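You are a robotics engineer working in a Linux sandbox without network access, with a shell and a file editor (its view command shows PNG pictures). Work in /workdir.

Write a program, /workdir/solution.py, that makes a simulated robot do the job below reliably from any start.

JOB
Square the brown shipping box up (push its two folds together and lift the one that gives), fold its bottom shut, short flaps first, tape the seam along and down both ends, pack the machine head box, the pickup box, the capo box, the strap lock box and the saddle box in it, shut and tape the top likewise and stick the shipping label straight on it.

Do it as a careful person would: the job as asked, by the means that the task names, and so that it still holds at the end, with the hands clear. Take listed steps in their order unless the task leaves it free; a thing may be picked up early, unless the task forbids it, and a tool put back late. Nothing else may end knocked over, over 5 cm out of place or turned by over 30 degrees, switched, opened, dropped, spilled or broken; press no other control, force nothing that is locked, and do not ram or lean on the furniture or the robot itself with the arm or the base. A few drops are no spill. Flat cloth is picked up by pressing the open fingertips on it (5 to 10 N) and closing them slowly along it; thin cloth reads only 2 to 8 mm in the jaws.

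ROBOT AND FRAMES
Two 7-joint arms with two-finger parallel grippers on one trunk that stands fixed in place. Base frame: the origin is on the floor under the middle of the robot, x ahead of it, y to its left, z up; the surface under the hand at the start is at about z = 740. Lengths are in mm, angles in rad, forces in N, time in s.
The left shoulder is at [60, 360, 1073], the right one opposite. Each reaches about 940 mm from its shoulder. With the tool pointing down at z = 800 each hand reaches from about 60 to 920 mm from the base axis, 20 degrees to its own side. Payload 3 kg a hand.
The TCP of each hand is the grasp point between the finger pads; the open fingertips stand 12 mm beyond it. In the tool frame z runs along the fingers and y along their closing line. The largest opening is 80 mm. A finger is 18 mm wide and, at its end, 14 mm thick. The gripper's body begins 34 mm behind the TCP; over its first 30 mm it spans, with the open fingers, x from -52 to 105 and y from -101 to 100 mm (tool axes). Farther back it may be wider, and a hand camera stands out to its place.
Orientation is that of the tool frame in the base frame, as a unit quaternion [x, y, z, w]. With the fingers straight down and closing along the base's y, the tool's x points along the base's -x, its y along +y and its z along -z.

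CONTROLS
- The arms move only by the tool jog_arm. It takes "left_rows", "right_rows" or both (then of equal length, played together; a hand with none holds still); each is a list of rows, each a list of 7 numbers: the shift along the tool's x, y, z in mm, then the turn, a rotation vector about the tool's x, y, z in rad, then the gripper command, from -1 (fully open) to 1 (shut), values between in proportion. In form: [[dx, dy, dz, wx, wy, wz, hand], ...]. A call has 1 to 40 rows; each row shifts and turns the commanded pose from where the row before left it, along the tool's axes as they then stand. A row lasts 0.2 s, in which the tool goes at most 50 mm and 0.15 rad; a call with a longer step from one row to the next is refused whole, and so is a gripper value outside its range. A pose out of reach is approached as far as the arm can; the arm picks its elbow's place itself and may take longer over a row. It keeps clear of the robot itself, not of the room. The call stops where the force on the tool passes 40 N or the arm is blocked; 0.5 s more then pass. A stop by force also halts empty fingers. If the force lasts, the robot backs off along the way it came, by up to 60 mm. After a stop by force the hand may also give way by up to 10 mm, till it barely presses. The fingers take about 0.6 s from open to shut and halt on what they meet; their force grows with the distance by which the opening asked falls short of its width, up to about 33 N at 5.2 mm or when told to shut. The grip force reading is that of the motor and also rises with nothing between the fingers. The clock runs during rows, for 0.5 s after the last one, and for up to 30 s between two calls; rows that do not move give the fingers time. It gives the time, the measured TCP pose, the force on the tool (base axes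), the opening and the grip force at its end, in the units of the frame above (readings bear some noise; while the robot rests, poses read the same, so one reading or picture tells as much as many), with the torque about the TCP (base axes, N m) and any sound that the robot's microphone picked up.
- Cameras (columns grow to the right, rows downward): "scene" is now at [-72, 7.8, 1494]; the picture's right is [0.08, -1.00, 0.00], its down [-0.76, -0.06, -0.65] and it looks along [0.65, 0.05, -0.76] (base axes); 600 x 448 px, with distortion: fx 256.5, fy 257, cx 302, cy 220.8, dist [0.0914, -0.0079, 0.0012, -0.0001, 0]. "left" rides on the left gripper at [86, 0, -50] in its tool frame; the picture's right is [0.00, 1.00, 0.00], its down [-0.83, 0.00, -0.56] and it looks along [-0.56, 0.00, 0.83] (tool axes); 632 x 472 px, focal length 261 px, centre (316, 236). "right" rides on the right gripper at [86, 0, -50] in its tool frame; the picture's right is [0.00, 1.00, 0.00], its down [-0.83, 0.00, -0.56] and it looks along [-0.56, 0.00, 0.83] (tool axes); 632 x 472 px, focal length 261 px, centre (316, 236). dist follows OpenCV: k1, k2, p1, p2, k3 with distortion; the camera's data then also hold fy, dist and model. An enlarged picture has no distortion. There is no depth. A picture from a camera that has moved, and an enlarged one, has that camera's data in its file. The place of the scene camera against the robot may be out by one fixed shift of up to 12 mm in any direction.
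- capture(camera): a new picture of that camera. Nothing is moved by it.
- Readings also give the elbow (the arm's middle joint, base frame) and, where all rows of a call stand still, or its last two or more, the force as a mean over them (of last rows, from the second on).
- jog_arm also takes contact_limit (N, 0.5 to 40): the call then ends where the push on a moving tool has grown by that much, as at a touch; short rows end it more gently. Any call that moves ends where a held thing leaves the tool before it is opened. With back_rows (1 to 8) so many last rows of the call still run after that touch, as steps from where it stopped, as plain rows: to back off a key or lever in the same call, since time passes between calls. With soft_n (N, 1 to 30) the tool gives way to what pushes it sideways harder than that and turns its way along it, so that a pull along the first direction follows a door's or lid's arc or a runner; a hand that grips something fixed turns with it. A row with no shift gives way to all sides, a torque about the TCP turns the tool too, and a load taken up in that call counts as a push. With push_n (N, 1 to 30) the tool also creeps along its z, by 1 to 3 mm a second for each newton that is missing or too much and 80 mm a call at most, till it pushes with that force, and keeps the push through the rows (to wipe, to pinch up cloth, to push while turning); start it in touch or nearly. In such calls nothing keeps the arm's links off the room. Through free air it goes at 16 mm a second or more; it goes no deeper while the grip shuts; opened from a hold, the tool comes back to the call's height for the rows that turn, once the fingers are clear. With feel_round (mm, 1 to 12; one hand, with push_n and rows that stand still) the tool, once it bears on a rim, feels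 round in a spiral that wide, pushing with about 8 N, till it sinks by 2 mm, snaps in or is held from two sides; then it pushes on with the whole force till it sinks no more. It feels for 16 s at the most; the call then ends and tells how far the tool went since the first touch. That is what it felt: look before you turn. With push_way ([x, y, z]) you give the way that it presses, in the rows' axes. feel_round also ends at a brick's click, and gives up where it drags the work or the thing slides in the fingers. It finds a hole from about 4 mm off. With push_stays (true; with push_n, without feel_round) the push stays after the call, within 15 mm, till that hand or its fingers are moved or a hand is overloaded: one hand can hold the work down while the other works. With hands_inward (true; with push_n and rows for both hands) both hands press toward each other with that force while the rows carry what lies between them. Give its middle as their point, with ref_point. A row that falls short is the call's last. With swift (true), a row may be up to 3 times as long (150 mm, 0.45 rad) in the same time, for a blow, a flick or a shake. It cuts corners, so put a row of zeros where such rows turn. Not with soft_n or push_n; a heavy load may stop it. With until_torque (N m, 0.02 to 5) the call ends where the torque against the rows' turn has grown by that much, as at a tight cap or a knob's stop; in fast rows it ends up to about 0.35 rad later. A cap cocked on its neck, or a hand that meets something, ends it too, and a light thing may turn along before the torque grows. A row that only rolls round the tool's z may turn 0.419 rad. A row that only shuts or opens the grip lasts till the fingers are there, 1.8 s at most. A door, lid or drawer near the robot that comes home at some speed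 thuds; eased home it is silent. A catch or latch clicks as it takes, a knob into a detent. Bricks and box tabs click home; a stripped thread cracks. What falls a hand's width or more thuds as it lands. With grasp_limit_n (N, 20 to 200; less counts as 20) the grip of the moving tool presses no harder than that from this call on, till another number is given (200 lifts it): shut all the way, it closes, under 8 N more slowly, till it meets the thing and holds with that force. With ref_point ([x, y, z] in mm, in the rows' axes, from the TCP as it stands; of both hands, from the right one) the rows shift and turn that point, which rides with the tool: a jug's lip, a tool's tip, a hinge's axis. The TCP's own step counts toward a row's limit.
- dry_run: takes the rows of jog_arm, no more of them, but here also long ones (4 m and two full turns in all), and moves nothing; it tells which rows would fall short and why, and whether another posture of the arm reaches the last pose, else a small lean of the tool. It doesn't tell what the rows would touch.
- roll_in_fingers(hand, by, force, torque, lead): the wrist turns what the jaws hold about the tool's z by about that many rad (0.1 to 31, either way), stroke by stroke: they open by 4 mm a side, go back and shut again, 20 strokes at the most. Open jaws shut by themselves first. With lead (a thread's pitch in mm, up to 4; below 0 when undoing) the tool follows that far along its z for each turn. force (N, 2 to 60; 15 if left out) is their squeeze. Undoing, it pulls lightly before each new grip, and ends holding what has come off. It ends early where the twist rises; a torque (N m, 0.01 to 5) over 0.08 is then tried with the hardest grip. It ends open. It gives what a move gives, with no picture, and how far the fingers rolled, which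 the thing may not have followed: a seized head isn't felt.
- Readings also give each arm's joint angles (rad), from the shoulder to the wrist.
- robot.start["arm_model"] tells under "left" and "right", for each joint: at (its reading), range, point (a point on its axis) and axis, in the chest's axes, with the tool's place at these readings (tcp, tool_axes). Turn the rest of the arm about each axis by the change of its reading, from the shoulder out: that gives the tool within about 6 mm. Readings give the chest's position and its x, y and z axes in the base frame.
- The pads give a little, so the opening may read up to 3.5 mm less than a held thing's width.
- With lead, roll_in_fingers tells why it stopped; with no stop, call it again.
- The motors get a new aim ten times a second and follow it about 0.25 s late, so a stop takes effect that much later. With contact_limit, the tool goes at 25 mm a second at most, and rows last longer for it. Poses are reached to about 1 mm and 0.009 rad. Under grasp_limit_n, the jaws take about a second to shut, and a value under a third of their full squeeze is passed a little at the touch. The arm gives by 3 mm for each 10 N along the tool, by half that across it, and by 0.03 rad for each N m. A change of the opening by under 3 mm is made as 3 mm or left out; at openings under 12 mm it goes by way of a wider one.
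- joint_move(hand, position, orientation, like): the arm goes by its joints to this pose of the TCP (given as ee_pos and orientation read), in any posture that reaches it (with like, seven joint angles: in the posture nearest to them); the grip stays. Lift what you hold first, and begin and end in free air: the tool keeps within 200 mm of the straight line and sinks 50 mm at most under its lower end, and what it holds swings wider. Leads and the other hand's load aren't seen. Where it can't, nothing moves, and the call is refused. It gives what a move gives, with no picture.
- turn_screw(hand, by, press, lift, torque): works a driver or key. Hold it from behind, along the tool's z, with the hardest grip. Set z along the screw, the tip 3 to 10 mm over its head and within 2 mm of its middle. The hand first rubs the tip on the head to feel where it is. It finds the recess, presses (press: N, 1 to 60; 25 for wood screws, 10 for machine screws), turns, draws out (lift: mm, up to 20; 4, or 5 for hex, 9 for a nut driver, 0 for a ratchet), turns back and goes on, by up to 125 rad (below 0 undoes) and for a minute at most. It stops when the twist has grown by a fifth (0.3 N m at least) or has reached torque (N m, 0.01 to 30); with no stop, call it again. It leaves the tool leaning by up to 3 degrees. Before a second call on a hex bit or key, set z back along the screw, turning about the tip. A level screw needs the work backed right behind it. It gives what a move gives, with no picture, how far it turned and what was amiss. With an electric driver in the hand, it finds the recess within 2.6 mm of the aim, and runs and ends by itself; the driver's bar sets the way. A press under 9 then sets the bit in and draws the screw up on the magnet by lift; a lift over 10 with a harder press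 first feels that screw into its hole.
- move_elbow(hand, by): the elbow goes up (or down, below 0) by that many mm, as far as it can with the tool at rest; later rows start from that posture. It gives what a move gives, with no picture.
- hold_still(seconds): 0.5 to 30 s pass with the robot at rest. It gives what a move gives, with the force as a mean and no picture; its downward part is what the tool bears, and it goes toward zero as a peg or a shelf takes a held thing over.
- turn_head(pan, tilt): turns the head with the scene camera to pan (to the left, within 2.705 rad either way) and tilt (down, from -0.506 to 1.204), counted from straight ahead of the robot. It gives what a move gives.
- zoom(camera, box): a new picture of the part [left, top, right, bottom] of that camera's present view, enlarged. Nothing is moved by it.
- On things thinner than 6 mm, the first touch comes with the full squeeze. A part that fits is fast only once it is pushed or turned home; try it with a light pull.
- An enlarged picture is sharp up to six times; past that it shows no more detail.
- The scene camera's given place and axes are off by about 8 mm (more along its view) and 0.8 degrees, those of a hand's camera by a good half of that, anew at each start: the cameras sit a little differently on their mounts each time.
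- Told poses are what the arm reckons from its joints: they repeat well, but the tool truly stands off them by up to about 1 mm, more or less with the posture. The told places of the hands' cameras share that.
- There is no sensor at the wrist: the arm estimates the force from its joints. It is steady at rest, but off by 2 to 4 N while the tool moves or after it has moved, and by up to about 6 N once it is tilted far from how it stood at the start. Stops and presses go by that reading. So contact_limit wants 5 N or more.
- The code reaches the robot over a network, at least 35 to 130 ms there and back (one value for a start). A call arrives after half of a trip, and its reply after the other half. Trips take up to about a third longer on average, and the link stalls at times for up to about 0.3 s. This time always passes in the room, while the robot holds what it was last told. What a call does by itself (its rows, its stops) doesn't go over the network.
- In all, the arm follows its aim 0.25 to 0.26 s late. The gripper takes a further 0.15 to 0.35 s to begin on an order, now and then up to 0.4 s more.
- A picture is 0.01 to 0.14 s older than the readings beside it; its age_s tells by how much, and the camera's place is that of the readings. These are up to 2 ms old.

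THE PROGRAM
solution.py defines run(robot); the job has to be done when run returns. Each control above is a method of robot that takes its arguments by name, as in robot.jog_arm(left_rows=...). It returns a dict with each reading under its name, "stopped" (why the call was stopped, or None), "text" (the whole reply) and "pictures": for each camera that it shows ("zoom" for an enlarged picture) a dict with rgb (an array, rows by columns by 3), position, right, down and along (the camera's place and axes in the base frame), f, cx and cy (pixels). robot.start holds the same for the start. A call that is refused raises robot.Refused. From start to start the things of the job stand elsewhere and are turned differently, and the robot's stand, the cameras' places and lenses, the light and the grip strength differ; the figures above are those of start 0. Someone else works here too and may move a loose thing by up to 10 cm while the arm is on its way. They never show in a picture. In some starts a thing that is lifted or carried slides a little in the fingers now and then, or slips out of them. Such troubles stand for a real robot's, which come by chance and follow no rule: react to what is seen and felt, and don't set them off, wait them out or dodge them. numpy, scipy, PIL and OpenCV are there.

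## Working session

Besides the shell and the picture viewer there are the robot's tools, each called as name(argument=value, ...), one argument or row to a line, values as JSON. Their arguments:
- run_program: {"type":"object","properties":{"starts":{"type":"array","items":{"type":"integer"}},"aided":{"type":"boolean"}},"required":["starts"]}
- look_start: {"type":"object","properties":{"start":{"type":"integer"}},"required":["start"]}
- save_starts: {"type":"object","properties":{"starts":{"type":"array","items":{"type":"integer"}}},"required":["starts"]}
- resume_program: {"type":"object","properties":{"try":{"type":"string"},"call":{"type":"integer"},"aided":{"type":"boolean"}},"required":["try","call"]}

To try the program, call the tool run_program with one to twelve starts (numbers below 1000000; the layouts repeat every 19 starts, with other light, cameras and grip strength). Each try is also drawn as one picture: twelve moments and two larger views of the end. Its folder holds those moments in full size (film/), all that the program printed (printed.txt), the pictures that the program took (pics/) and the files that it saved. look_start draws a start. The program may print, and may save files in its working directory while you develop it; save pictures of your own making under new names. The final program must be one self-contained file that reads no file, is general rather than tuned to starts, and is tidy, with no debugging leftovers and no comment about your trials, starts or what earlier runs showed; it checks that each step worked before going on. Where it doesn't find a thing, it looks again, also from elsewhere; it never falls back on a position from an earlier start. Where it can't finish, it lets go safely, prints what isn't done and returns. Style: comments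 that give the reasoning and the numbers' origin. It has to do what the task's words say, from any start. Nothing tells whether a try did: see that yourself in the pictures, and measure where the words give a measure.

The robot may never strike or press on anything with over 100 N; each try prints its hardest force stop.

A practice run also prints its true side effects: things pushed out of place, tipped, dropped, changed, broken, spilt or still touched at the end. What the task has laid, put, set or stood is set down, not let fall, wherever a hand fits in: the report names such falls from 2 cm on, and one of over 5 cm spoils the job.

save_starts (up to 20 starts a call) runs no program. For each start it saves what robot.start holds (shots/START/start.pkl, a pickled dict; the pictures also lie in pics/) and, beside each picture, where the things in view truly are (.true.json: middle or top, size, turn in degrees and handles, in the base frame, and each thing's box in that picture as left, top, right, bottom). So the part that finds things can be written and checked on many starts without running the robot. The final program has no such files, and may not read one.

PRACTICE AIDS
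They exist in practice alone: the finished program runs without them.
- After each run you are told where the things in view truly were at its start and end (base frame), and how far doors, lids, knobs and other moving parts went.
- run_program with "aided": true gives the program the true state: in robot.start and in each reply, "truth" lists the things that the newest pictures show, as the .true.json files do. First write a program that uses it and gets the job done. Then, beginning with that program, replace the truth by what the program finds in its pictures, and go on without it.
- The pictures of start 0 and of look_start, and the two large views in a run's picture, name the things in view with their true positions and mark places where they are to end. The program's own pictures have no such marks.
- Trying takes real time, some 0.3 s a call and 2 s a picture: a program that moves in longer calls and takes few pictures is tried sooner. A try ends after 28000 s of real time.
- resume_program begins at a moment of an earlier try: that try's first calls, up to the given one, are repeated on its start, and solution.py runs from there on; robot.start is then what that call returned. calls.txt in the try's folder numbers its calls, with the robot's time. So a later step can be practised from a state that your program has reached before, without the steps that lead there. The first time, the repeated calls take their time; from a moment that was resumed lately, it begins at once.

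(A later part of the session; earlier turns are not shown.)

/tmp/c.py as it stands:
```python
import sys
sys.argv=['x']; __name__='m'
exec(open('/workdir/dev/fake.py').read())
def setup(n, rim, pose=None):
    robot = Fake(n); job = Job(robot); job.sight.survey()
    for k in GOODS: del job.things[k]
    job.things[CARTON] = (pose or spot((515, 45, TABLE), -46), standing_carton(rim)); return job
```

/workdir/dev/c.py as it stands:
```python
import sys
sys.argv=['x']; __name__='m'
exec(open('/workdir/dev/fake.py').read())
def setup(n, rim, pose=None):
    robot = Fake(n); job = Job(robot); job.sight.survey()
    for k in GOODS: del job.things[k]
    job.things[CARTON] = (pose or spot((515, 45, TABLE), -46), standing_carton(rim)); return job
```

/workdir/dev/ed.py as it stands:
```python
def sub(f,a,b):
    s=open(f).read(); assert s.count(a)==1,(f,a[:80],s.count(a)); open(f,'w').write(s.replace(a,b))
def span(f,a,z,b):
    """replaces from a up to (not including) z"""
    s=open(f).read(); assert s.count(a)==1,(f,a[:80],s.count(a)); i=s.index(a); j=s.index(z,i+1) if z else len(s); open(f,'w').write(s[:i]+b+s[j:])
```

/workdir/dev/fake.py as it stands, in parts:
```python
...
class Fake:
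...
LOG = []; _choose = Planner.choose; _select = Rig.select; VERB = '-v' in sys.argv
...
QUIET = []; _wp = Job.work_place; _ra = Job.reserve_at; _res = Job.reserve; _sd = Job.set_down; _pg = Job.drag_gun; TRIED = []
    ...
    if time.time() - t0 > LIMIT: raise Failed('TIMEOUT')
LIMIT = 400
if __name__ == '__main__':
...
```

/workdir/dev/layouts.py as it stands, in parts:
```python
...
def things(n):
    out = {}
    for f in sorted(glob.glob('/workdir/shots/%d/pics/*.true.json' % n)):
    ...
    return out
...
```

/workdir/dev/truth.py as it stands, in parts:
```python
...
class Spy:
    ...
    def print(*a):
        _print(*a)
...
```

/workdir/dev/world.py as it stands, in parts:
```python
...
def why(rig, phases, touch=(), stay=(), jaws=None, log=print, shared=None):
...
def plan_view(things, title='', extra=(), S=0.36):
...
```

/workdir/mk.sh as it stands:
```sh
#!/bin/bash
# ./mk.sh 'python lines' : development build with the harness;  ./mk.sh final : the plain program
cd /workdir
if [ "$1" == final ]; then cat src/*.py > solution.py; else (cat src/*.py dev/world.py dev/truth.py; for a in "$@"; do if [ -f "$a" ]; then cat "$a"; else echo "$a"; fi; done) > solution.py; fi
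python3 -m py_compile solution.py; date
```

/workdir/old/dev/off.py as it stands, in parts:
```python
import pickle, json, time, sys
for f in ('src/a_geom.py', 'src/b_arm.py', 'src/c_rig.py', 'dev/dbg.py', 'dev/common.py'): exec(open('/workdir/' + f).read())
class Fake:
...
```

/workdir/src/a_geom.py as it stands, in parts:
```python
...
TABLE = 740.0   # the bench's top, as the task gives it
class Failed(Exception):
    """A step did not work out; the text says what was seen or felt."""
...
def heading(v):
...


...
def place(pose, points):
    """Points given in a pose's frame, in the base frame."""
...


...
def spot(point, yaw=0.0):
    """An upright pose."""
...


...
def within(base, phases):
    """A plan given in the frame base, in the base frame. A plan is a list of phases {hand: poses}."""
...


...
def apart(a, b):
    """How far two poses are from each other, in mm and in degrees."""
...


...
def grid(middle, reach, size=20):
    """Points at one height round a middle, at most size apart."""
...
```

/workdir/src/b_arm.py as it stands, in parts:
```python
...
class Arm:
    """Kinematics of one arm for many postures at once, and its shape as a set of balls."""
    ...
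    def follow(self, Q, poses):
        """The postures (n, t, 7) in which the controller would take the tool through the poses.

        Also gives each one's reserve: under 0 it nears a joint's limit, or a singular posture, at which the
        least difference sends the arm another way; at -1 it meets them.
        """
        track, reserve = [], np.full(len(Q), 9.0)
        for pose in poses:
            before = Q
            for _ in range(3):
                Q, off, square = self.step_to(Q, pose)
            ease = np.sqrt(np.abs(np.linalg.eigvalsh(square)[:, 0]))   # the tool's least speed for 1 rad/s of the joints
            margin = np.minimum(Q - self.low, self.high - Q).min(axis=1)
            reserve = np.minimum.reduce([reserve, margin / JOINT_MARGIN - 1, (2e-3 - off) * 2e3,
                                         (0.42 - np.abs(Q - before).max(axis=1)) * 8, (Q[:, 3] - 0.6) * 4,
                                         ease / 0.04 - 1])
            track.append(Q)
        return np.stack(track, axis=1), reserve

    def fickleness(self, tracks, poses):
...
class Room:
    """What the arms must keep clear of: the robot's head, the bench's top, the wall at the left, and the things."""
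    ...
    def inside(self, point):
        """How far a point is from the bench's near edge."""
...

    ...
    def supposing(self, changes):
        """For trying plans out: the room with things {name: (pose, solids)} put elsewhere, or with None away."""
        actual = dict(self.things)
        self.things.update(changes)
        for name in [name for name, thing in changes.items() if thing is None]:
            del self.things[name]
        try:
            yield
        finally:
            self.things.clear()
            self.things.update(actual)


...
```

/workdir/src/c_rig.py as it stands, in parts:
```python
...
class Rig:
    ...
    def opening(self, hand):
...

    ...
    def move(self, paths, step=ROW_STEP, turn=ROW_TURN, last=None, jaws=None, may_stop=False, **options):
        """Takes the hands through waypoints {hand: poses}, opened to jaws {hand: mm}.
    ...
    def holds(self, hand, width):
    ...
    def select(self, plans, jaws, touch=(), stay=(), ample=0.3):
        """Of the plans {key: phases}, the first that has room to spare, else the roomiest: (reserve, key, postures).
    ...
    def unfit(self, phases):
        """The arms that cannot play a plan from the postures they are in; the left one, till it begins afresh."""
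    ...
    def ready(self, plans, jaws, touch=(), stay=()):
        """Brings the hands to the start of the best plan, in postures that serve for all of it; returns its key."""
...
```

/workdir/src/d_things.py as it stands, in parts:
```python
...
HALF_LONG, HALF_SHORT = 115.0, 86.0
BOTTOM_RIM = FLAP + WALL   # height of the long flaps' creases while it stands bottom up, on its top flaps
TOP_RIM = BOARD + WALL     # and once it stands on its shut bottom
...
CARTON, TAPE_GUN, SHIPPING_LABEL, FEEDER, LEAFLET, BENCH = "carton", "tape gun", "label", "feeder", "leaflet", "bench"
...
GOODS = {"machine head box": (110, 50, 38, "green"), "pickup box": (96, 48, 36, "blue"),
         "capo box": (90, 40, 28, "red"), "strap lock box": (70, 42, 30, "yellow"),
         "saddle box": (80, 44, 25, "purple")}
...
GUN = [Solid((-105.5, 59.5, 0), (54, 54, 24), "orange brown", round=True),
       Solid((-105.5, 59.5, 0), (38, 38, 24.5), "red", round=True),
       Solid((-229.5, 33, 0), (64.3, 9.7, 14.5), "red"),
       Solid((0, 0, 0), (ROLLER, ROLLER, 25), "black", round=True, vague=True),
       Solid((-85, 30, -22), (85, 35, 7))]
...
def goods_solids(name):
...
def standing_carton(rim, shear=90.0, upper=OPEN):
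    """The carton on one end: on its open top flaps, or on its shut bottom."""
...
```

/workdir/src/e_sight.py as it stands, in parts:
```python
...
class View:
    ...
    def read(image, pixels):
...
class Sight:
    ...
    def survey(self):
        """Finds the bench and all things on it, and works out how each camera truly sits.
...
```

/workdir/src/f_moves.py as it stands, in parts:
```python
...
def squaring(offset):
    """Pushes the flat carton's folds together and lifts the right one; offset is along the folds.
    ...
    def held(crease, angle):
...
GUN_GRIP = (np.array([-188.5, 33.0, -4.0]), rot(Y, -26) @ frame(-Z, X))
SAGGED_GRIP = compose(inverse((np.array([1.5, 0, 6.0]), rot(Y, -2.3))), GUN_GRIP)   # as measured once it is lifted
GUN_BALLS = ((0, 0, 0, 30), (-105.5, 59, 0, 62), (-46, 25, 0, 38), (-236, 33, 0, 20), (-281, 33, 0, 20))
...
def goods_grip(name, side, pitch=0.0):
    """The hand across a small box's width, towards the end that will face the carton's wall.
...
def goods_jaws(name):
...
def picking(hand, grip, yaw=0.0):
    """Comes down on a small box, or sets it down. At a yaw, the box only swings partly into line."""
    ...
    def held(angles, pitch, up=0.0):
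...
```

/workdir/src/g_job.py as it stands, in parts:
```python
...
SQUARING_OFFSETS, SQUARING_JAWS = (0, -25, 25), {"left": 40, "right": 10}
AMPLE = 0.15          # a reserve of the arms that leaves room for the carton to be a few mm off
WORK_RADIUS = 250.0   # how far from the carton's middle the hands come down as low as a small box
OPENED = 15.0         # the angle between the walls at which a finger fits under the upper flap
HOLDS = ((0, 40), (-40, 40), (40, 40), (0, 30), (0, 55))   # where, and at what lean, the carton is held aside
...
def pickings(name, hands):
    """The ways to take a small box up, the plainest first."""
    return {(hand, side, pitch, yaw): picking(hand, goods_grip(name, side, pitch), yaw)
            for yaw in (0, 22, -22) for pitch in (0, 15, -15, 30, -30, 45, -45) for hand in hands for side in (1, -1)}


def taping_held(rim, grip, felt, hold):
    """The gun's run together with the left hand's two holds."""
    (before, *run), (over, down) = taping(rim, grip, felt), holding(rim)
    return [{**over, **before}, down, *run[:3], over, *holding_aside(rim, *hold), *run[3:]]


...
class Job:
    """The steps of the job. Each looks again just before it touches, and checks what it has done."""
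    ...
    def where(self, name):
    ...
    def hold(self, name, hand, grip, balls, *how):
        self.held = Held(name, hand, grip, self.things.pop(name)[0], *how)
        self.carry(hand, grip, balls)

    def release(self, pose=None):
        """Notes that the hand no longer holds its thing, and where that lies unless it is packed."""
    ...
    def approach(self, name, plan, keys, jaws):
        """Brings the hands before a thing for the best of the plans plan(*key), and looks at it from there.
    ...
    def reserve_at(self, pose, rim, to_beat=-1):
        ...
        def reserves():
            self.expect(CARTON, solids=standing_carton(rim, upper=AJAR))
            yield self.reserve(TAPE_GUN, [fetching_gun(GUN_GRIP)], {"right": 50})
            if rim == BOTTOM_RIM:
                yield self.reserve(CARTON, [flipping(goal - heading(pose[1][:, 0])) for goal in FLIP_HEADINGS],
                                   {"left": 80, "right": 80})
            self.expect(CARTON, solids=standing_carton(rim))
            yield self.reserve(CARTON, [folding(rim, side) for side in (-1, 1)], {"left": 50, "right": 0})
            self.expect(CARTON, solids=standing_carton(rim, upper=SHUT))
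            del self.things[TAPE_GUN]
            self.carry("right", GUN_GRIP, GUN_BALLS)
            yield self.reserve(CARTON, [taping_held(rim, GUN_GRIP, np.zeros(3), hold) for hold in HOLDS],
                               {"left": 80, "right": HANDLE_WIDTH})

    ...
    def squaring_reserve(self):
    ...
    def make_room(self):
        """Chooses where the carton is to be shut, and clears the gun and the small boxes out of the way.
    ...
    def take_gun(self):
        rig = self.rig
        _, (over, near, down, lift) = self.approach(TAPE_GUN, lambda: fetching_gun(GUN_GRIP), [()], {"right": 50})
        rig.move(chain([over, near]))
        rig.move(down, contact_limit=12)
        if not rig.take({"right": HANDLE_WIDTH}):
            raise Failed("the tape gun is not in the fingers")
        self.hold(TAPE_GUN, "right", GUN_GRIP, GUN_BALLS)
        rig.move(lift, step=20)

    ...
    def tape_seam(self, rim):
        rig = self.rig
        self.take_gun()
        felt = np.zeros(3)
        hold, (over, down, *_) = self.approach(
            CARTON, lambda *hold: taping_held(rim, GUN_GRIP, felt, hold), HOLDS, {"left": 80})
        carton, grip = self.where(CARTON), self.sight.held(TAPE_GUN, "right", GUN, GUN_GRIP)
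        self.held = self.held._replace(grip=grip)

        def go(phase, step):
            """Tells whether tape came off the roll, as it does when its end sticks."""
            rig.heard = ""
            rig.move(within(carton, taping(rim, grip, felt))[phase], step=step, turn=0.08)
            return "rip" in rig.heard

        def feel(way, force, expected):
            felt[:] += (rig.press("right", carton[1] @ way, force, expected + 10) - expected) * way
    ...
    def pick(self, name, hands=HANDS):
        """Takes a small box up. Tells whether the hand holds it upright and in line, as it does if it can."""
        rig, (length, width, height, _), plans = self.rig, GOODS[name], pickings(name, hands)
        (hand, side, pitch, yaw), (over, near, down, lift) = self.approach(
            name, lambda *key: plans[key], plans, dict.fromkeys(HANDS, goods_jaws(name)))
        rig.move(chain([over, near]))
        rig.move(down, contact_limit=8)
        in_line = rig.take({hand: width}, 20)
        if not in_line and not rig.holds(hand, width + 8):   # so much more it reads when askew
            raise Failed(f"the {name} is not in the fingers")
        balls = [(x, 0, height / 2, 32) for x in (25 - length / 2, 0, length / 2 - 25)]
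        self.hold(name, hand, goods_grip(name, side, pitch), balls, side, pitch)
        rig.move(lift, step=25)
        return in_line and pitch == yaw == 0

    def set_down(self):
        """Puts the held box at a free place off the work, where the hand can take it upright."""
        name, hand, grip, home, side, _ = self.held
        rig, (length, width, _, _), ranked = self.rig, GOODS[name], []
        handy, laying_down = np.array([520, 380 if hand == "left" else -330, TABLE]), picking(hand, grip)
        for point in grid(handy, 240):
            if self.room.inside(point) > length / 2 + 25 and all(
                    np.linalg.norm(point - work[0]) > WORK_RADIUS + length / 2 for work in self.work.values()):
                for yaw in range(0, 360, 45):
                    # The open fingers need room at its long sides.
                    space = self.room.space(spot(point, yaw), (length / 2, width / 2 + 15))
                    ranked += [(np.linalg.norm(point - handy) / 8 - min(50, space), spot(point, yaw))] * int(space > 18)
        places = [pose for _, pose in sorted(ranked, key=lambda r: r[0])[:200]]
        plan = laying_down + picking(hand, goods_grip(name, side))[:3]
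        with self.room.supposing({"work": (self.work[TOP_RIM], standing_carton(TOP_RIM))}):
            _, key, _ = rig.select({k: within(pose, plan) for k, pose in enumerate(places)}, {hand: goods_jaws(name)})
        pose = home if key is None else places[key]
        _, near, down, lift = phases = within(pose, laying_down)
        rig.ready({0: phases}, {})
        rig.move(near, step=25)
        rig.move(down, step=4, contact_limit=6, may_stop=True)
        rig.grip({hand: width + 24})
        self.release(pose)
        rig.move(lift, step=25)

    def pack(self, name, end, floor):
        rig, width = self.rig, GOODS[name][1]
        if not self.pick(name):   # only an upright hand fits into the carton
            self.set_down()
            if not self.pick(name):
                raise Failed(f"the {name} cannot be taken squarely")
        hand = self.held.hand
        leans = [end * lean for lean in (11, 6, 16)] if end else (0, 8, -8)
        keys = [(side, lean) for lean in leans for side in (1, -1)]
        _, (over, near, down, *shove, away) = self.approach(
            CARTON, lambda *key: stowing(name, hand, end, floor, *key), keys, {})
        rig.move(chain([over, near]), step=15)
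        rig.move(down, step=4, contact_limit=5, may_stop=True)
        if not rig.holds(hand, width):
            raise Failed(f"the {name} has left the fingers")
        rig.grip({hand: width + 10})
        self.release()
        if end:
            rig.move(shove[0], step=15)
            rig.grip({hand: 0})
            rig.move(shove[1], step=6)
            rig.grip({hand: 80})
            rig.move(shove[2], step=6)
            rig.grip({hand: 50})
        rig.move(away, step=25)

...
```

```bash
cd /workdir; PYTHONPATH=dev python3 - <<'E'
from ed import *
sub('src/g_job.py','[taping_held(rim, GUN_GRIP, np.zeros(3), hold) for hold in HOLDS]','[taping_held(rim, SAGGED_GRIP, np.zeros(3), hold) for hold in HOLDS]')
sub('src/g_job.py','''        hold, (over, down, *_) = self.approach(
            CARTON, lambda *hold: taping_held(rim, GUN_GRIP, felt, hold), HOLDS, {"left": 80})
        carton, grip = self.where(CARTON), self.sight.held(TAPE_GUN, "right", GUN, GUN_GRIP)
        self.held = self.held._replace(grip=grip)
''','''        for _ in range(3):
            hold, (over, down, *_) = self.approach(
                CARTON, lambda *hold: taping_held(rim, self.held.grip, felt, hold), HOLDS, {"left": 80})
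            carton, grip = self.where(CARTON), self.sight.held(TAPE_GUN, "right", GUN, self.held.grip)
            self.held = self.held._replace(grip=grip)
            if not rig.unfit(within(carton, taping_held(rim, grip, felt, hold))):
                break
        else:
            raise Failed("the tape gun does not stay put in the fingers")
''')
sub('src/g_job.py','self.hold(TAPE_GUN, "right", GUN_GRIP, GUN_BALLS)','self.hold(TAPE_GUN, "right", SAGGED_GRIP, GUN_BALLS)')
E
grep -n "GUN_GRIP" src/g_job.py; (timeout 560 python3 dev/fake.py 2,11,1 > /tmp/f1.out 2>&1 &) ; timeout 560 python3 dev/fake.py 10,16,13; cat /tmp/f1.out
```

```text
102:            yield self.reserve(TAPE_GUN, [fetching_gun(GUN_GRIP)], {"right": 50})
110:            self.carry("right", GUN_GRIP, GUN_BALLS)
165:                least = min(self.squaring_reserve(), self.reserve(TAPE_GUN, [fetching_gun(GUN_GRIP)], {"right": 50}))
324:        _, (over, near, down, lift) = self.approach(TAPE_GUN, lambda: fetching_gun(GUN_GRIP), [()], {"right": 50})
L10 [1 W(515,45,-46)n1:0.4 W(515,45,-46)n1:0.5] [9 0.5#4] [10 -0.1#3] [11 1.5#8 <capo l -> 520,380> -0.2#5] [13 1.0#13 <sadd l -> 520,380>] [16 -0.0#3] clock 785 cpu 55 
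L16 [1 W(587,69,-53)n2:0.2 W(587,69,-53)n4:0.1] [3 0.9#12] [6 0.2#4 0.2#0] [9 0.5#4] [10 -0.1#2] [11 NONE FAILED no posture of the arms serves for the move] clock 386 cpu 69 [('make_room>work_place>reserve_at', 18)]
L13 [1 W(515,45,-46)n1:0.5 W(515,45,-46)n1:0.5] [2 1.5#1] [9 1.5#44 1.0#1 <mach l -> 540,380> 0.5#4] [10 1.1#4 <pick l -> 520,380> -0.2#2] [11 -0.2#5] [13 0.7#9 <sadd l -> 520,380>] clock 812 cpu 73 
L2 [1 W(467,93,-40)n7:0.0 W(515,93,-46)n1:0.2] [3 1.5#2] [6 0.3#1] [7 0.0#2] [9 0.4#5] [10 0.7#1 -0.1#3] [11 -0.2#4] [15 0.2#1 0.2#0] clock 738 cpu 91 [('make_room>work_place>reserve_at', 44)]
```

```bash
cd /workdir; cat /tmp/f1.out; timeout 560 python3 dev/fake.py 16 11 -v | cut -c1-200 | tail -30; cat /tmp/f1.out
```

```text
L2 [1 W(467,93,-40)n7:0.0 W(515,93,-46)n1:0.2] [3 1.5#2] [6 0.3#1] [7 0.0#2] [9 0.4#5] [10 0.7#1 -0.1#3] [11 -0.2#4] [15 0.2#1 0.2#0] clock 738 cpu 91 [('make_room>work_place>reserve_at', 44)]
L16 [1 W(587,69,-53)n2:0.2 W(587,69,-53)n4:0.1] [3 0.9#12] [6 0.2#4 0.2#0] [9 0.5#4] [10 -0.1#2 
   (1, 6) 
     l res 2.3 (j4 0.95 ph1) clear 14 ph2 [carton 5 link4] q0 [ 0.   0.2  0.5  2.  -0.1  0.8 -1.9] 
     mutual 388 ph1 links 4 1 at [ 449.   60. 1104.] 
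] [11 NONE 
   ('left', 1, 0, 0) 
     l res 1.6 (j7 0.31 ph2) clear -56 ph0 [bench -25 link6] q0 [ 0.1  0.9 -0.5  1.4  0.4  1.  -3.3] 
     mutual 435 ph0 links 1 2 at [  51.  290. 1073.] 
   ('left', -1, 0, 0) 
     l res 1.2 (j2 0.55 ph2) clear -74 ph0 [bench -34 link6] q0 [ 0.1  1.  -0.5  1.1  0.5  1.1 -0.2] 
     mutual 435 ph0 links 1 2 at [  54.  290. 1073.] 
   ('right', 1, 0, 0) 
     right first pose unreachable [772.6 530.6 878. ] 
     mutual 408 ph0 links 2 2 at [-189.  330. 1290.] 
   ('right', -1, 0, 0) 
     right first pose unreachable [803.4 539.4 878. ] 
     mutual 408 ph0 links 2 2 at [-189.  330. 1290.] 
 FAILED no posture of the arms serves for the move] clock 386 cpu 72 [('make_room>work_place>reserve_at', 17)]
L2 [1 W(467,93,-40)n7:0.0 W(515,93,-46)n1:0.2] [3 1.5#2] [6 0.3#1] [7 0.0#2] [9 0.4#5] [10 0.7#1 -0.1#3] [11 -0.2#4] [15 0.2#1 0.2#0] clock 738 cpu 91 [('make_room>work_place>reserve_at', 44)]
L11 [1 W(491,69,-43)n7:0.0 W(515,45,-46)n1:0.5 0.3#8 <gun [-24. -29.] -18> 0.4#28 <sadd l -> 600,400>] [2 0.5#2] [6 0.5#1] [7 0.0#2] [9 0.3#5] [10 0.5#1 -0.3#3] [11 -0.2#5] [16 0.3#0 0.3#1] clock 783 cpu 130 [('make_room>work_place>reserve_at', 45)]
```

```bash
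cd /workdir; cat /tmp/f1.out | tail -1; cat > /tmp/d2.py <<'E'
exec(open('/workdir/dev/c.py').read())
np.set_printoptions(precision=2)
robot=Fake(16); job=Job(robot); job.sight.survey(); g=job.rig; QUIET.append(0)
name='capo box'; print(job.where(name)[0],heading(job.where(name)[1][:,0]),g.room.wall)
for k in list(GOODS)[:2]: del job.things[k]
job.things[CARTON]=(spot((587,69,TABLE),-53),standing_carton(TOP_RIM))
F=Arm.fickleness
for key,plan in pickings(name,['left']).items():
    ph=within(job.where(name),plan); out=[]
    for f in (F,lambda a,t,p: np.zeros(len(t))):
        Arm.fickleness=f; out.append(g.select({0:ph},{'left':goods_jaws(name)},[name])[0])
    if max(out)>-9: print(key,np.round(out,2))
    elif key[3] and abs(key[2]) in (30,45): 
        print(key); why(g,ph,[name],jaws={'left':70},log=lambda x: print(x) if 'mutual' not in x else 0)
E
python3 /tmp/d2.py | cut -c1-170
```

```text
L11 [1 W(491,69,-43)n7:0.0 W(515,45,-46)n1:0.5 0.3#8 <gun [-24. -29.] -18> 0.4#28 <sadd l -> 600,400>] [2 0.5#2] [6 0.5#1] [7 0.0#2] [9 0.3#5] [10 0.5#1 -0.3#3] [11 -0.2#5] [16 0.3#0 0.3#1] clock 783 cpu 130 [('make_room>work_place>reserve_at', 45)]
[788. 535. 740.] 15.999999999999996 (array([852., 597., 740.]), array([-0., -1., -0.]))
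('left', 1, 30, 22)
     left first pose unreachable [788.38 542.9  868.89]
('left', -1, 30, 22)
     left first pose unreachable [819.14 551.72 868.89]
('left', 1, -30, 22)
     l res 2.7 (j7 0.62 ph2) clear 7 ph3 [bench 11 link7] q0 [ 0.5  0.8 -0.7  1.8  0.6  0.2 -3. ]
('left', -1, -30, 22)
     l res 1.1 (j2 0.25 ph2) clear -14 ph2 [strap lock box 1 link7] q0 [ 0.7  1.3 -1.2  1.6  1.4  0.7 -0.2]
('left', 1, 45, 22)
     left first pose unreachable [794.91 548.   860.66]
('left', -1, 45, 22)
     left first pose unreachable [825.67 556.82 860.66]
('left', 1, -45, 22)
     l res 0.0 (j6 0.18 ph3) clear 2 ph2 [bench 7 link4] q0 [ 0.5  1.1 -1.   1.5 -2.  -0.4 -0.2]
('left', -1, -45, 22)
     l res -0.2 (j6 0.09 ph3) clear -23 ph2 [bench -4 link7] q0 [ 0.2  1.  -0.4  1.1  2.7 -0.4 -2.1]
('left', 1, 30, -22)
     left first pose unreachable [792.51 528.5  868.89]
('left', -1, 30, -22)
     left first pose unreachable [823.27 537.32 868.89]
('left', 1, -30, -22)
     l res 0.7 (j7 0.21 ph3) clear -74 ph0 [wall -36 link6] q0 [ 0.8  1.3 -1.3  1.8  1.9  1.   1.9]
('left', -1, -30, -22)
     l res 2.5 (j2 0.51 ph2) clear -92 ph0 [wall -45 link6] q0 [ 0.5  1.  -0.9  1.6  1.5  0.7 -1.3]
('left', 1, 45, -22)
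     left first pose unreachable [800.75 527.63 860.66]
('left', -1, 45, -22)
     left first pose unreachable [831.51 536.45 860.66]
('left', 1, -45, -22)
     l res -0.5 (j3 0.19 ph2) clear -80 ph0 [wall -40 link6] q0 [ 2.4 -0.8 -2.4  1.7  1.8 -0.1  0.8]
('left', -1, -45, -22)
     l res -0.3 (j3 0.09 ph3) clear -98 ph0 [wall -49 link6] q0 [ 2.6 -0.8 -2.7  1.7  1.5  0.  -1.9]
```

```bash
cd /workdir; PYTHONPATH=dev python3 - <<'E'
from ed import *
sub('src/g_job.py','''            for yaw in (0, 22, -22) for pitch in (0, 15, -15, 30, -30, 45, -45) for hand in hands for side in (1, -1)}''',
'''            for yaw in (0, 20, -20, 33, -33) for pitch in (0, 15, -15, 30, -30, 45, -45)
            for hand in hands for side in (1, -1)}''')
sub('src/g_job.py','''        if not in_line and not rig.holds(hand, width + 8):   # so much more it reads when askew
''','''        if not width - 5 < rig.opening(hand) < width + 24:   # so much more it reads when askew
''')
E
cat /tmp/f1.out | tail -1; (timeout 570 python3 dev/fake.py 1,4,7,8,9 > /tmp/f1.out 2>&1 &) ; timeout 570 python3 dev/fake.py 16,18,17,15,12; cat /tmp/f1.out
```

```text
L11 [1 W(491,69,-43)n7:0.0 W(515,45,-46)n1:0.5 0.3#8 <gun [-24. -29.] -18> 0.4#28 <sadd l -> 600,400>] [2 0.5#2] [6 0.5#1] [7 0.0#2] [9 0.3#5] [10 0.5#1 -0.3#3] [11 -0.2#5] [16 0.3#0 0.3#1] clock 783 cpu 130 [('make_room>work_place>reserve_at', 45)]
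L16 [1 W(587,69,-53)n2:0.2 W(587,69,-53)n4:0.1] [3 0.7#12] [6 0.2#4 0.2#0] [9 0.5#4] [10 -0.1#2] [11 0.7#100 1.1#1 <capo l -> 540,380> -0.2#5] [14 0.1#0 0.1] clock 751 cpu 126 [('make_room>work_place>reserve_at', 28), ('make_room>clear_goods>in_the_way>picking_reserve', 16)]
L18 [1 W(587,45,-53)n1:0.4 W(587,45,-53)n1:0.2 0.8#8 -0.2#2 <sadd l -> 520,340>] [2 NONE FAILED no posture of the arms serves for the move] clock 28 cpu 47 
L17 [1 W(515,69,-46)n4:0.1 W(515,45,-46)n1:0.2 0.9#15 0.5#24 <stra l -> 760,460>] [6 0.2 -0.1#1 -0.1#0 0.1] [7 0.1#0] [9 0.6#1 0.5#4] [10 -0.3#3] [11 -0.2#5] [12 0.5#1] [15 0.1 0.1] [16 -0.0#3] clock 788 cpu 106 [('make_room>work_place>reserve_at', 40)]
L15 [1 W(515,45,-46)n1:0.5 W(515,45,-46)n1:0.5 <stra l -> 720,300>] [2 0.9#1] [6 0.5#1] [9 0.4#4] [10 -0.3#3] [11 -0.2#5] [13 0.4#1] clock 769 cpu 66 
L12 [1 W(515,69,-46)n9:-0.1 W(515,69,-42)n7:0.0 W(515,69,-46)n4:0.1 W(515,45,-46)n1:0.4 <gun [ -2. -38.] 0> <sadd l -> 620,340>] [2 0.2#2] [6 -0.1#1 -0.1#0] [7 0.1#0] [9 1.3#28 0.7#14 <mach l -> 380,320> 0.3#5] [10 0.6#18 0.3#4 <pick r -> 440,-410> 0.5#2] [11 -0.2#5] [12 0.3#16 <stra l -> 500,400>] [16 0.7#1] clock 869 cpu 178 [('make_room>work_place>reserve_at', 53), ('make_room>clear_goods>in_the_way>picking_reserve', 26)]
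L1 [1 W(491,69,-43)n7:-0.0 W(515,45,-46)n5:0.1 W(491,69,-43)n5:0.2 W(515,45,-46)n1:0.3 <gun [ -3. -38.] 0> 1.5#2 <mach l -> 660,420>] [6 0.5#1] [7 0.2#2] [9 0.5#4] [10 0.4#6 <pick r -> 500,-410> 1.5#2] [11 0.9#72 1.5#8 <capo l -> 660,420> -0.2#4] clock 817 cpu 196 [('make_room>work_place>reserve_at', 92)]
L4 [1 W(515,45,-46)n1:0.4 W(515,45,-46)n1:0.5] [6 0.4#1] [9 0.3#5] [10 1.2#1 -0.3#3] [11 -0.2#5] [16 -0.0#3] clock 728 cpu 47 
L7 [1 W(515,45,-46)n1:0.3 W(515,45,-46)n1:0.5 1.3#4 <sadd l -> 520,360>] [9 0.6#4] [10 -0.3#3] [11 -0.2#5] [16 0.3#1] clock 751 cpu 56 
L8 [1 W(515,45,-46)n7:-0.0 W(515,45,-46)n2:0.1 W(515,45,-46)n6:0.0 W(515,45,-46)n6:0.0 <gun [  1. -38.] 0>] [6 0.0 -0.1] [9 0.4#5] [10 1.4#16 <pick l -> 600,420> -0.0#3] [11 -0.2#5] [12 0.3#1] [15 0.0 -0.1] [16 0.2#1] clock 769 cpu 92 [('make_room>work_place>reserve_at', 47)]
L9 [1 W(515,45,-46)n7:-0.0 W(515,45,-46)n7:-0.0 W(515,45,-46)n5:0.0 W(515,45,-46)n5:0.0 <gun [ 11. -36.] 0> <sadd l -> 560,420>] [2 0.4#2] [6 0.0 -0.1] [9 0.4#5] [10 1.3#14 1.0#1 <pick r -> 560,-410> 1.5#2] [11 -0.2#5] [15 0.0 -0.1] clock 831 cpu 98 [('make_room>clear_goods>in_the_way>picking_reserve', 18), ('make_room>clear_goods>in_the_way>squaring_reserve', 17), ('make_room>work_place>reserve_at', 16)]
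```

```bash
cd /workdir; cat > /tmp/d3.py <<'E'
exec(open('/workdir/dev/c.py').read())
np.set_printoptions(precision=2)
robot=Fake(18); job=Job(robot); job.sight.survey(); g=job.rig
print('before',job.squaring_reserve())
job.make_room(); print(LOG, job.spare, 'after',job.squaring_reserve()); QUIET.append(0)
F=Arm.fickleness
def noisy(a,t,p):
    f=F(a,t,p); print('      fick',len(t),np.sort(f)[:5]); return f
for off in SQUARING_OFFSETS:
    ph=within(job.where(CARTON),squaring(off)); out=[]
    for f in (noisy,lambda a,t,p: np.zeros(len(t))):
        Arm.fickleness=f; out.append(g.select({0:ph},SQUARING_JAWS,[CARTON])[0])
    print(off,np.round(out,2)); why(g,ph,[CARTON],jaws=SQUARING_JAWS)
E
python3 /tmp/d3.py | cut -c1-170
```

```text
before 0.7960315523956225
['W(587,45,-53)n1:0.5', 'W(587,45,-53)n1:0.2', '0.8#8', '-0.2#2', '<sadd l -> 520,340>'] 0.1596360506589971 after -9
      fick 24 [0.04 0.04 0.04 0.04 0.04]
      fick 38 [0.02 0.02 0.02 0.02 0.02]
0 [-9 -9]
     l res 2.2 (j4 0.71 ph0) clear 1 ph2 [machine head box 8 link8] q0 [ 1.   0.4 -0.8  2.3  0.7  0.6 -1.8]
     r res 1.4 (j3 0.40 ph3) clear 24 ph2 [bench 18 link8] q0 [-2.  -0.8  2.3  1.8  0.5  0.9 -1.6]
     mutual -67 ph3 links 4 4 at [ 484.  193. 1081.]
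      fick 27 [0.03 0.03 0.03 0.03 0.03]
      fick 40 [0.02 0.02 0.02 0.02 0.02]
-25 [-9 -9]
     l res 1.9 (j4 0.61 ph0) clear 6 ph2 [saddle box 11 link8] q0 [ 0.9  0.3 -0.7  2.4  0.6  0.5 -1.7]
     r res 1.8 (j3 0.42 ph3) clear 27 ph2 [bench 18 link8] q0 [-1.9 -0.7  2.3  1.9  0.5  0.8 -1.7]
     mutual -58 ph3 links 4 4 at [ 464.  197. 1086.]
      fick 27 [0.06 0.06 0.06 0.06 0.06]
      fick 39 [0.02 0.02 0.02 0.02 0.02]
25 [-9 -9]
     l res 1.7 (j3 0.33 ph4) clear -9 ph2 [machine head box 3 link8] q0 [-2.2 -0.5  2.3  2.2  0.7  0.7 -1.8]
     r res 0.8 (j3 0.38 ph3) clear 22 ph2 [bench 18 link8] q0 [-2.1 -0.8  2.4  1.7  0.5  0.9 -1.6]
     mutual -70 ph3 links 4 4 at [ 502.  194. 1077.]
```

```bash
cd /workdir; PYTHONPATH=dev python3 - <<'E'
from ed import *
sub('src/g_job.py','''        for point in grid(handy, 240):
            if self.room.inside(point) > length / 2 + 25 and all(
                    np.linalg.norm(point - work[0]) > WORK_RADIUS + length / 2 for work in self.work.values()):
''','''        kept_free = [(work[0], WORK_RADIUS) for work in self.work.values()]
        if self.shear <= OPENED:   # the fingers are yet to come down at the flat carton's folds
            kept_free += [(place(self.where(CARTON), x * X), 100) for x in (0, 2 * (HALF_LONG + HALF_SHORT))]
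        for point in grid(handy, 240):
            if self.room.inside(point) > length / 2 + 25 and all(
                    np.linalg.norm(point - middle) > radius + length / 2 for middle, radius in kept_free):
''')
E
(timeout 570 python3 dev/fake.py 0,3,5 > /tmp/f1.out 2>&1 &) ; timeout 570 python3 dev/fake.py 18,6,14; cat /tmp/f1.out
```

```text
L18 [1 W(587,45,-53)n1:0.4 W(587,45,-53)n1:0.2 0.8#8 NONE <sadd l -> 867,140>] [2 0.8#1] [9 0.5#4] [10 -0.1#2] [11 0.3#1 -0.2#5] [13 NONE FAILED no posture of the arms serves for the move] clock 468 cpu 56 
L6 [1 W(515,45,-46)n1:0.5 W(515,45,-46)n1:0.5] [9 0.5#4] [10 -0.1#2] [11 -0.2#4] [13 0.4#24 0.5#1 <sadd l -> 520,380>] [16 -0.0#3] clock 776 cpu 55 
L14 [1 W(515,45,-46)n1:0.4 W(515,45,-46)n1:0.5] [9 0.4#4] [10 -0.3#3] [11 -0.2#5] [12 0.8#1] [13 0.6#32 <sadd l -> 520,380>] [16 0.0#0] clock 758 cpu 65 
L0 [1 W(515,45,-46)n1:0.4 W(515,45,-46)n1:0.5 <gun [ -1. -38.] 0>] [9 0.6#4] [10 0.4#1 -0.3#3] [11 -0.2#5] clock 750 cpu 51 
L3 [1 W(515,45,-46)n1:0.5 W(515,45,-46)n1:0.5] [9 0.6#4] [10 -0.3#3] [11 0.7#5 <capo l -> 520,380> -0.2#5] [13 0.7#15 1.1#2 <sadd r -> 520,-370> 1.5#2] [16 -0.0#3] clock 798 cpu 62 bash: 21822 Alarm clock                timeout 570 python3 dev/fake.py 18,6,14
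```

```bash
cd /workdir; cat > /tmp/d3.py <<'E'
exec(open('/workdir/dev/c.py').read())
ims=[]
for n in (18,16,12,1):
    robot=Fake(n); job=Job(robot); job.sight.survey(); g=job.rig
    ims.append(plan_view(job.things,'L%d'%n))
cv2.imwrite('/tmp/m.png',np.vstack([np.hstack(ims[:2]),np.hstack(ims[2:])]))
E
python3 /tmp/d3.py; cat /tmp/f1.out
```

```text
L0 [1 W(515,45,-46)n1:0.4 W(515,45,-46)n1:0.5 <gun [ -1. -38.] 0>] [9 0.6#4] [10 0.4#1 -0.3#3] [11 -0.2#5] clock 750 cpu 51 
L3 [1 W(515,45,-46)n1:0.5 W(515,45,-46)n1:0.5] [9 0.6#4] [10 -0.3#3] [11 0.7#5 <capo l -> 520,380> -0.2#5] [13 0.7#15 1.1#2 <sadd r -> 520,-370> 1.5#2] [16 -0.0#3] clock 798 cpu 62 
```

View /tmp/m.png

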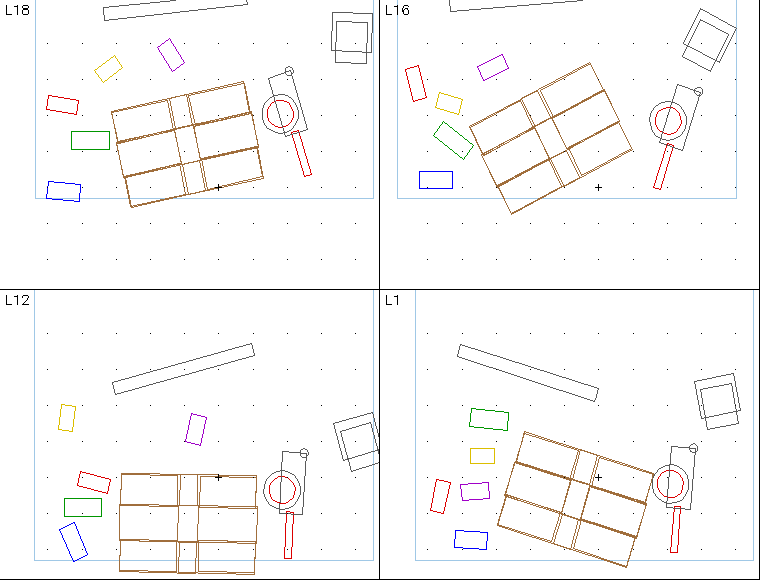

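```bash
cd /workdir; cat /tmp/f1.out | tail -1; PYTHONPATH=dev python3 - <<'E'
from ed import *
span('src/g_job.py','    def set_down(self):','    def pack(self','''    def free_place(self):
        """A place for the held box off the work, where the hand can take it upright; failing that, its old one."""
        name, hand, grip, home, side, _ = self.held
        (length, width, _, _), ranked = GOODS[name], []
        handy = np.array([520, 380 if hand == "left" else -330, TABLE])
        for point in grid(handy, 240):
            if self.room.inside(point) > length / 2 + 25 and all(
                    np.linalg.norm(point - work[0]) > WORK_RADIUS + length / 2 for work in self.work.values()):
                for yaw in range(0, 360, 45):
                    # The open fingers need room at its long sides.
                    space = self.room.space(spot(point, yaw), (length / 2, width / 2 + 15))
                    ranked += [(np.linalg.norm(point - handy) / 8 - min(50, space), spot(point, yaw))] * int(space > 12)
        places = [pose for _, pose in sorted(ranked, key=lambda r: r[0])]
        plan, arm = picking(hand, grip) + picking(hand, goods_grip(name, side))[:3], self.rig.planner.arms[hand]
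        for _ in range(8):
            with self.room.supposing({"work": (self.work[TOP_RIM], standing_carton(TOP_RIM))}):
                _, key, _ = self.rig.select({k: within(pose, plan) for k, pose in enumerate(places[:200])},
                                            {hand: goods_jaws(name)})
            if key is None:
                break
            pose, load, arm.load = places[key], arm.load, []
            with self.room.supposing({name: (pose, goods_solids(name))}):
                reserve, arm.load = self.squaring_reserve(), load
            if reserve > min(self.spare, 0) - 0.2 or self.unvetted:
                return pose
            places = [other for other in places if apart(pose, other)[0] > 15]
        return home

    def set_down(self):
        rig, (name, hand, grip, *_), pose = self.rig, self.held, self.free_place()
        _, near, down, lift = phases = within(pose, picking(hand, grip))
        rig.ready({0: phases}, {})
        rig.move(near, step=25)
        rig.move(down, step=4, contact_limit=6, may_stop=True)
        rig.grip({hand: GOODS[name][1] + 24})
        self.release(pose)
        rig.move(lift, step=25)

''')
E
sed -n '/def clear_goods/,/# ---- the carton/p' src/g_job.py
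```

```text
L5 [1 W(491,69,-43)n6:0.3 W(515,69,-46)n3:0.5 W(515,45,-46)n1:0.4 W(515,45,-46)n1:0.5 1.5#6 <gun [ 26. -28.] 0>] [9 1.5#1 0.6#4] [10 -0.3#3] [11 -0.2#5] [12 0.3#28 <stra l -> 520,380>] clock 759 cpu 84 [('make_room>work_place>reserve_at', 29)]
    def clear_goods(self):
        for name in GOODS:
            if name in self.things and self.in_the_way(name):
                self.pick(name, ["left"] if self.picking_reserve(name, ["left"]) > 0 else HANDS)
                self.set_down()

    def picking_reserve(self, name, hands=HANDS):
        return self.reserve(name, pickings(name, hands).values(), dict.fromkeys(HANDS, goods_jaws(name)))

    def in_the_way(self, name):
        """Whether a small box would hinder the work on the carton, or be harder to take from beside that."""
        gap = min(self.things[name][1][0].gaps(local(self.where(name), work[0] + 10 * Z)) for work in self.work.values())
        packed = dict.fromkeys(list(GOODS)[:list(GOODS).index(name)])
        with self.room.supposing({CARTON: (self.work[TOP_RIM], standing_carton(TOP_RIM)), **packed}):
            later = self.picking_reserve(name)
        if gap < np.hypot(END, SIDE) + 30 or later < AMPLE and later < self.picking_reserve(name) - 0.2:
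            return True
        with self.room.supposing({other: None for other in GOODS if other != name}):
            enough = min(self.spare - 0.1, AMPLE)
            return self.squaring_reserve() < enough or (gap < WORK_RADIUS and BOTTOM_RIM in self.work
                                                        and self.reserve_at(self.work[BOTTOM_RIM], BOTTOM_RIM) < enough)

    # ---- the carton
```

```bash
cd /workdir; PYTHONPATH=dev python3 - <<'E'
from ed import *
sub('src/g_job.py','''            with self.room.supposing({name: (pose, goods_solids(name))}):
                reserve, arm.load = self.squaring_reserve(), load
            if reserve > min(self.spare, 0) - 0.2 or self.unvetted:
''','''            with self.room.supposing({name: (pose, goods_solids(name)), **goods_after(name)}):
                reserve, arm.load = self.squaring_reserve(), load
            if reserve > min(self.spare, 0) - 0.2:
''')
sub('src/g_job.py','''        with self.room.supposing({other: None for other in GOODS if other != name}):
            enough = min(self.spare - 0.1, AMPLE)
''','''        with self.room.supposing(goods_after(name)):
            enough = min(self.spare - 0.1, AMPLE)
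''')
sub('src/g_job.py','''def taping_held(''','''def goods_after(name):
    """For Room.supposing: without the small boxes whose turn is yet to come."""
    return dict.fromkeys(list(GOODS)[list(GOODS).index(name) + 1:])


def taping_held(''')
sub('src/b_arm.py','''            del self.things[name]
''','''            self.things.pop(name)
''') if 0 else None
E
sed -i 's/LIMIT = 400/LIMIT = 400; import atexit; atexit.register(lambda: signal.setitimer(signal.ITIMER_REAL, 0))/' dev/fake.py
(timeout 570 python3 dev/fake.py 1,12,9 1 > /tmp/f1.out 2>&1 &) ; timeout 570 python3 dev/fake.py 18,17,11 2; cat /tmp/f1.out
```

```text
L18 [1 W(587,45,-53)n1:0.4 W(587,45,-53)n1:0.2 0.8#8 0.9#4 NONE <sadd l -> 867,140>] [2 0.8#1] clock 54 cpu 52 
L17 [1 W(515,69,-46)n4:0.1 W(515,45,-46)n1:0.2 0.9#15 0.5#24 <stra l -> 760,460>] clock 63 cpu 51 [('make_room>work_place>reserve_at', 23)]
L11 [1 W(491,69,-43)n7:0.0 W(515,45,-46)n1:0.5 0.3#8 <gun [-24. -29.] -18> 1.1#32 <sadd l -> 600,400>] [2 0.5#2] clock 84 cpu 106 [('make_room>work_place>reserve_at', 41), ('make_room>clear_goods>in_the_way>picking_reserve', 17)]
L1 [1 W(491,69,-43)n7:-0.0 W(515,45,-46)n5:0.1 W(491,69,-43)n5:0.2 W(515,45,-46)n1:0.3 <gun [ -3. -38.] 0> 1.5#2 <mach l -> 660,420>] clock 47 cpu 110 [('make_room>work_place>reserve_at', 76)]
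```

```bash
cd /workdir; cat /tmp/f1.out | tail -2; cat > /tmp/d3.py <<'E'
exec(open('/workdir/dev/c.py').read())
np.set_printoptions(precision=2)
robot=Fake(18); job=Job(robot); job.sight.survey(); g=job.rig; QUIET.append(0)
job.work={r:spot((587,45,TABLE),-53) for r in (BOTTOM_RIM,TOP_RIM)}
name='saddle box'; del job.things[name]; length,width=80,44; room=job.room
print('base',job.squaring_reserve())
seen=[]
for point in grid(np.array([620,380,TABLE]),340):
    if room.inside(point)>50 and np.linalg.norm(point-[587,45,TABLE])>270:
        sp=[(room.space(spot(point,yaw),(length/2,width/2+15)),yaw) for yaw in range(0,180,30)]
        if max(sp)[0]>12:
            ok=[]
            for s,yaw in sp:
                if s>12:
                    pose=spot(point,yaw)
                    with room.supposing({CARTON:(job.work[TOP_RIM],standing_carton(TOP_RIM))}):
                        r=g.select({sd:within(pose,picking('left',goods_grip(name,sd))) for sd in (1,-1)},{'left':74})[0]
                    if r>-1: ok.append((yaw,round(r,1),int(s)))
            if ok:
                with room.supposing({name:(spot(point,ok[0][0]),goods_solids(name))}): sq=job.squaring_reserve() if point[0]<700 else 9
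                print(point[:2],ok,'%.2f'%sq,flush=True)
E
timeout 500 python3 /tmp/d3.py | sed 's/np.float64//g' | cut -c1-170
```

```text
L1 [1 W(491,69,-43)n7:-0.0 W(515,45,-46)n5:0.1 W(491,69,-43)n5:0.2 W(515,45,-46)n1:0.3 <gun [ -3. -38.] 0> 1.5#2 <mach l -> 660,420>] clock 47 cpu 110 [('make_room>work_place>reserve_at', 76)]
L12 [1 W(515,69,-46)n9:-0.1 W(515,69,-42)n7:0.0 W(515,69,-46)n4:0.1 W(515,45,-46)n1:0.4 <gun [ -2. -38.] 0> <sadd l -> 620,340>] clock 52 cpu 103 [('make_room>work_place>reserve_at', 42), ('make_room>clear_goods>in_the_way>picking_reserve', 22)]
base 0.7960315523956225
[520. 320.] [(0, (1.5), 12), (30, (1.5), 12), (60, (1.5), 12), (90, (1.5), 12), (120, (1.5), 12), (150, (1.5), 12)] -9.00
[520. 340.] [(0, (0.5), 21), (30, (1.5), 21), (90, (1.5), 19), (120, (1.5), 20)] 0.80
[520. 360.] [(30, (0.1), 12)] 0.80
[540. 320.] [(0, (1.5), 12), (30, (1.5), 12), (60, (1.5), 12), (90, (1.3), 12), (120, (1.3), 12)] -9.00
[540. 340.] [(0, (1.4), 18), (60, (1.5), 12), (90, (0.5), 16), (120, (1.5), 12)] -0.03
[540. 360.] [(60, (1.5), 12), (120, (1.5), 12)] 0.80
[720. 340.] [(0, (1.5), 12), (60, (1.5), 12), (90, (0.5), 12)] 9.00
[720. 360.] [(0, (0.0), 12)] 9.00
[740. 320.] [(120, (1.5), 12)] 9.00
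[740. 340.] [(0, (1.5), 12), (90, (0.4), 12)] 9.00
[740. 360.] [(0, (0.6), 12)] 9.00
[780. 240.] [(0, (1.0), 12), (30, (0.7), 12), (90, (1.2), 13), (120, (1.5), 13)] 9.00
[780. 260.] [(120, (0.5), 14)] 9.00
[800. 220.] [(0, (1.3), 25), (30, (1.2), 18), (60, (1.2), 19), (90, (1.4), 21), (120, (1.2), 21), (150, (1.1), 19)] 9.00
[800. 240.] [(60, (1.5), 13), (150, (0.7), 16)] 9.00
[800. 420.] [(90, (0.6), 13)] 9.00
[820. 200.] [(0, (1.3), 38), (30, (1.2), 29), (60, (1.0), 33), (90, (0.7), 40), (120, (0.3), 28), (150, (1.3), 33)] 9.00
[820. 220.] [(0, (1.4), 25), (60, (1.1), 20), (90, (0.8), 21), (150, (0.3), 22)] 9.00
[820. 420.] [(0, (0.8), 21), (30, (0.8), 15), (90, (1.3), 18), (120, (1.0), 13)] 9.00
[820. 440.] [(0, (-0.3), 27), (30, (0.9), 18), (60, (1.5), 23), (90, (0.9), 29), (120, (1.0), 18), (150, (0.8), 21)] 9.00
[820. 460.] [(30, (-0.5), 15), (60, (-0.4), 20), (120, (-0.4), 15), (150, (-0.5), 18)] 9.00
[840. 140.] [(0, (-0.2), 44), (150, (-0.2), 36)] 9.00
[840. 160.] [(0, (0.2), 48), (30, (-0.1), 48), (150, (0.2), 40)] 9.00
[840. 180.] [(0, (0.4), 52), (30, (0.2), 52), (60, (-0.2), 46), (90, (-0.3), 54), (150, (0.4), 47)] 9.00
[840. 200.] [(0, (0.6), 44), (30, (0.5), 37), (60, (0.1), 28), (90, (-0.0), 41), (120, (-0.1), 34), (150, (0.6), 30)] 9.00
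[840. 220.] [(0, (0.8), 25), (30, (0.7), 20), (90, (0.2), 21), (120, (0.2), 18), (150, (0.8), 12)] 9.00
[840. 420.] [(0, (0.3), 21), (60, (0.9), 17), (90, (0.6), 17), (150, (-0.2), 20)] 9.00
[840. 440.] [(0, (-0.3), 40), (30, (0.9), 25), (60, (0.9), 35), (90, (0.5), 37), (120, (0.2), 24), (150, (-0.4), 37)] 9.00
[840. 460.] [(30, (-0.5), 32), (60, (-0.4), 31), (120, (-0.4), 31)] 9.00
[860. 220.] [(0, (-0.3), 25), (150, (-0.4), 14)] 9.00
[860. 240.] [(30, (-0.3), 12)] 9.00
[860. 420.] [(0, (0.4), 21), (30, (0.3), 18), (60, (-0.1), 29), (120, (-0.3), 20)] 9.00
[860. 440.] [(0, (-0.3), 40), (30, (0.2), 31), (60, (-0.2), 44)] 9.00
[860. 460.] [(30, (-0.5), 32), (60, (-0.4), 31)] 9.00
```

```bash
cd /workdir; PYTHONPATH=dev python3 - <<'E'
from ed import *
sub('src/g_job.py','grid(handy, 240)','grid(handy, 320)')
sub('src/g_job.py','int(space > 12)','int(space > 16)')
sub('src/g_job.py','''            pose, load, arm.load = places[key], arm.load, []''','''            pose, load, arm.load = places.pop(key), arm.load, []''')
sub('src/g_job.py','''            places = [other for other in places if apart(pose, other)[0] > 15]
''','')
sub('src/g_job.py','''        for _ in range(8):
            with self.room.supposing({"work"''','''        for _ in range(12):
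            with self.room.supposing({"work"''')
E
timeout 570 python3 dev/fake.py 18; ./mk.sh 'SAVE=False'; cat /tmp/f1.out | tail -1
```

```text
L18 [1 W(587,45,-53)n1:0.4 W(587,45,-53)n1:0.2 0.8#8 0.9#4 0.4#17 <sadd l -> 840,440>] [2 0.8#1] [9 0.5#4] [10 -0.1#2] [11 0.3#1 -0.2#5] [14 0.2#1 0.2] clock 782 cpu 53 
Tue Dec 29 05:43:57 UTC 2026
L9 [1 W(515,45,-46)n7:-0.0 W(515,45,-46)n7:-0.0 W(515,45,-46)n5:0.0 W(515,45,-46)n5:0.0 <gun [ 11. -36.] 0> <sadd l -> 560,420>] clock 50 cpu 78 [('make_room>clear_goods>in_the_way>picking_reserve', 19), ('make_room>work_place>reserve_at', 17), ('make_room>clear_goods>in_the_way>squaring_reserve', 17)]
```

```bash
cd /workdir; pgrep -af python | head; df -h /workdir | tail -1; du -sh runs; free -m; ./mk.sh 'SAVE=True'
```

```text
/dev/vda        252G  4.0G   78G   5% /
2.4G	runs
               total        used        free      shared  buff/cache   available
Mem:            3984         322        3362          13         528        3662
Swap:              0           0           0
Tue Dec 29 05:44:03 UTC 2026
```

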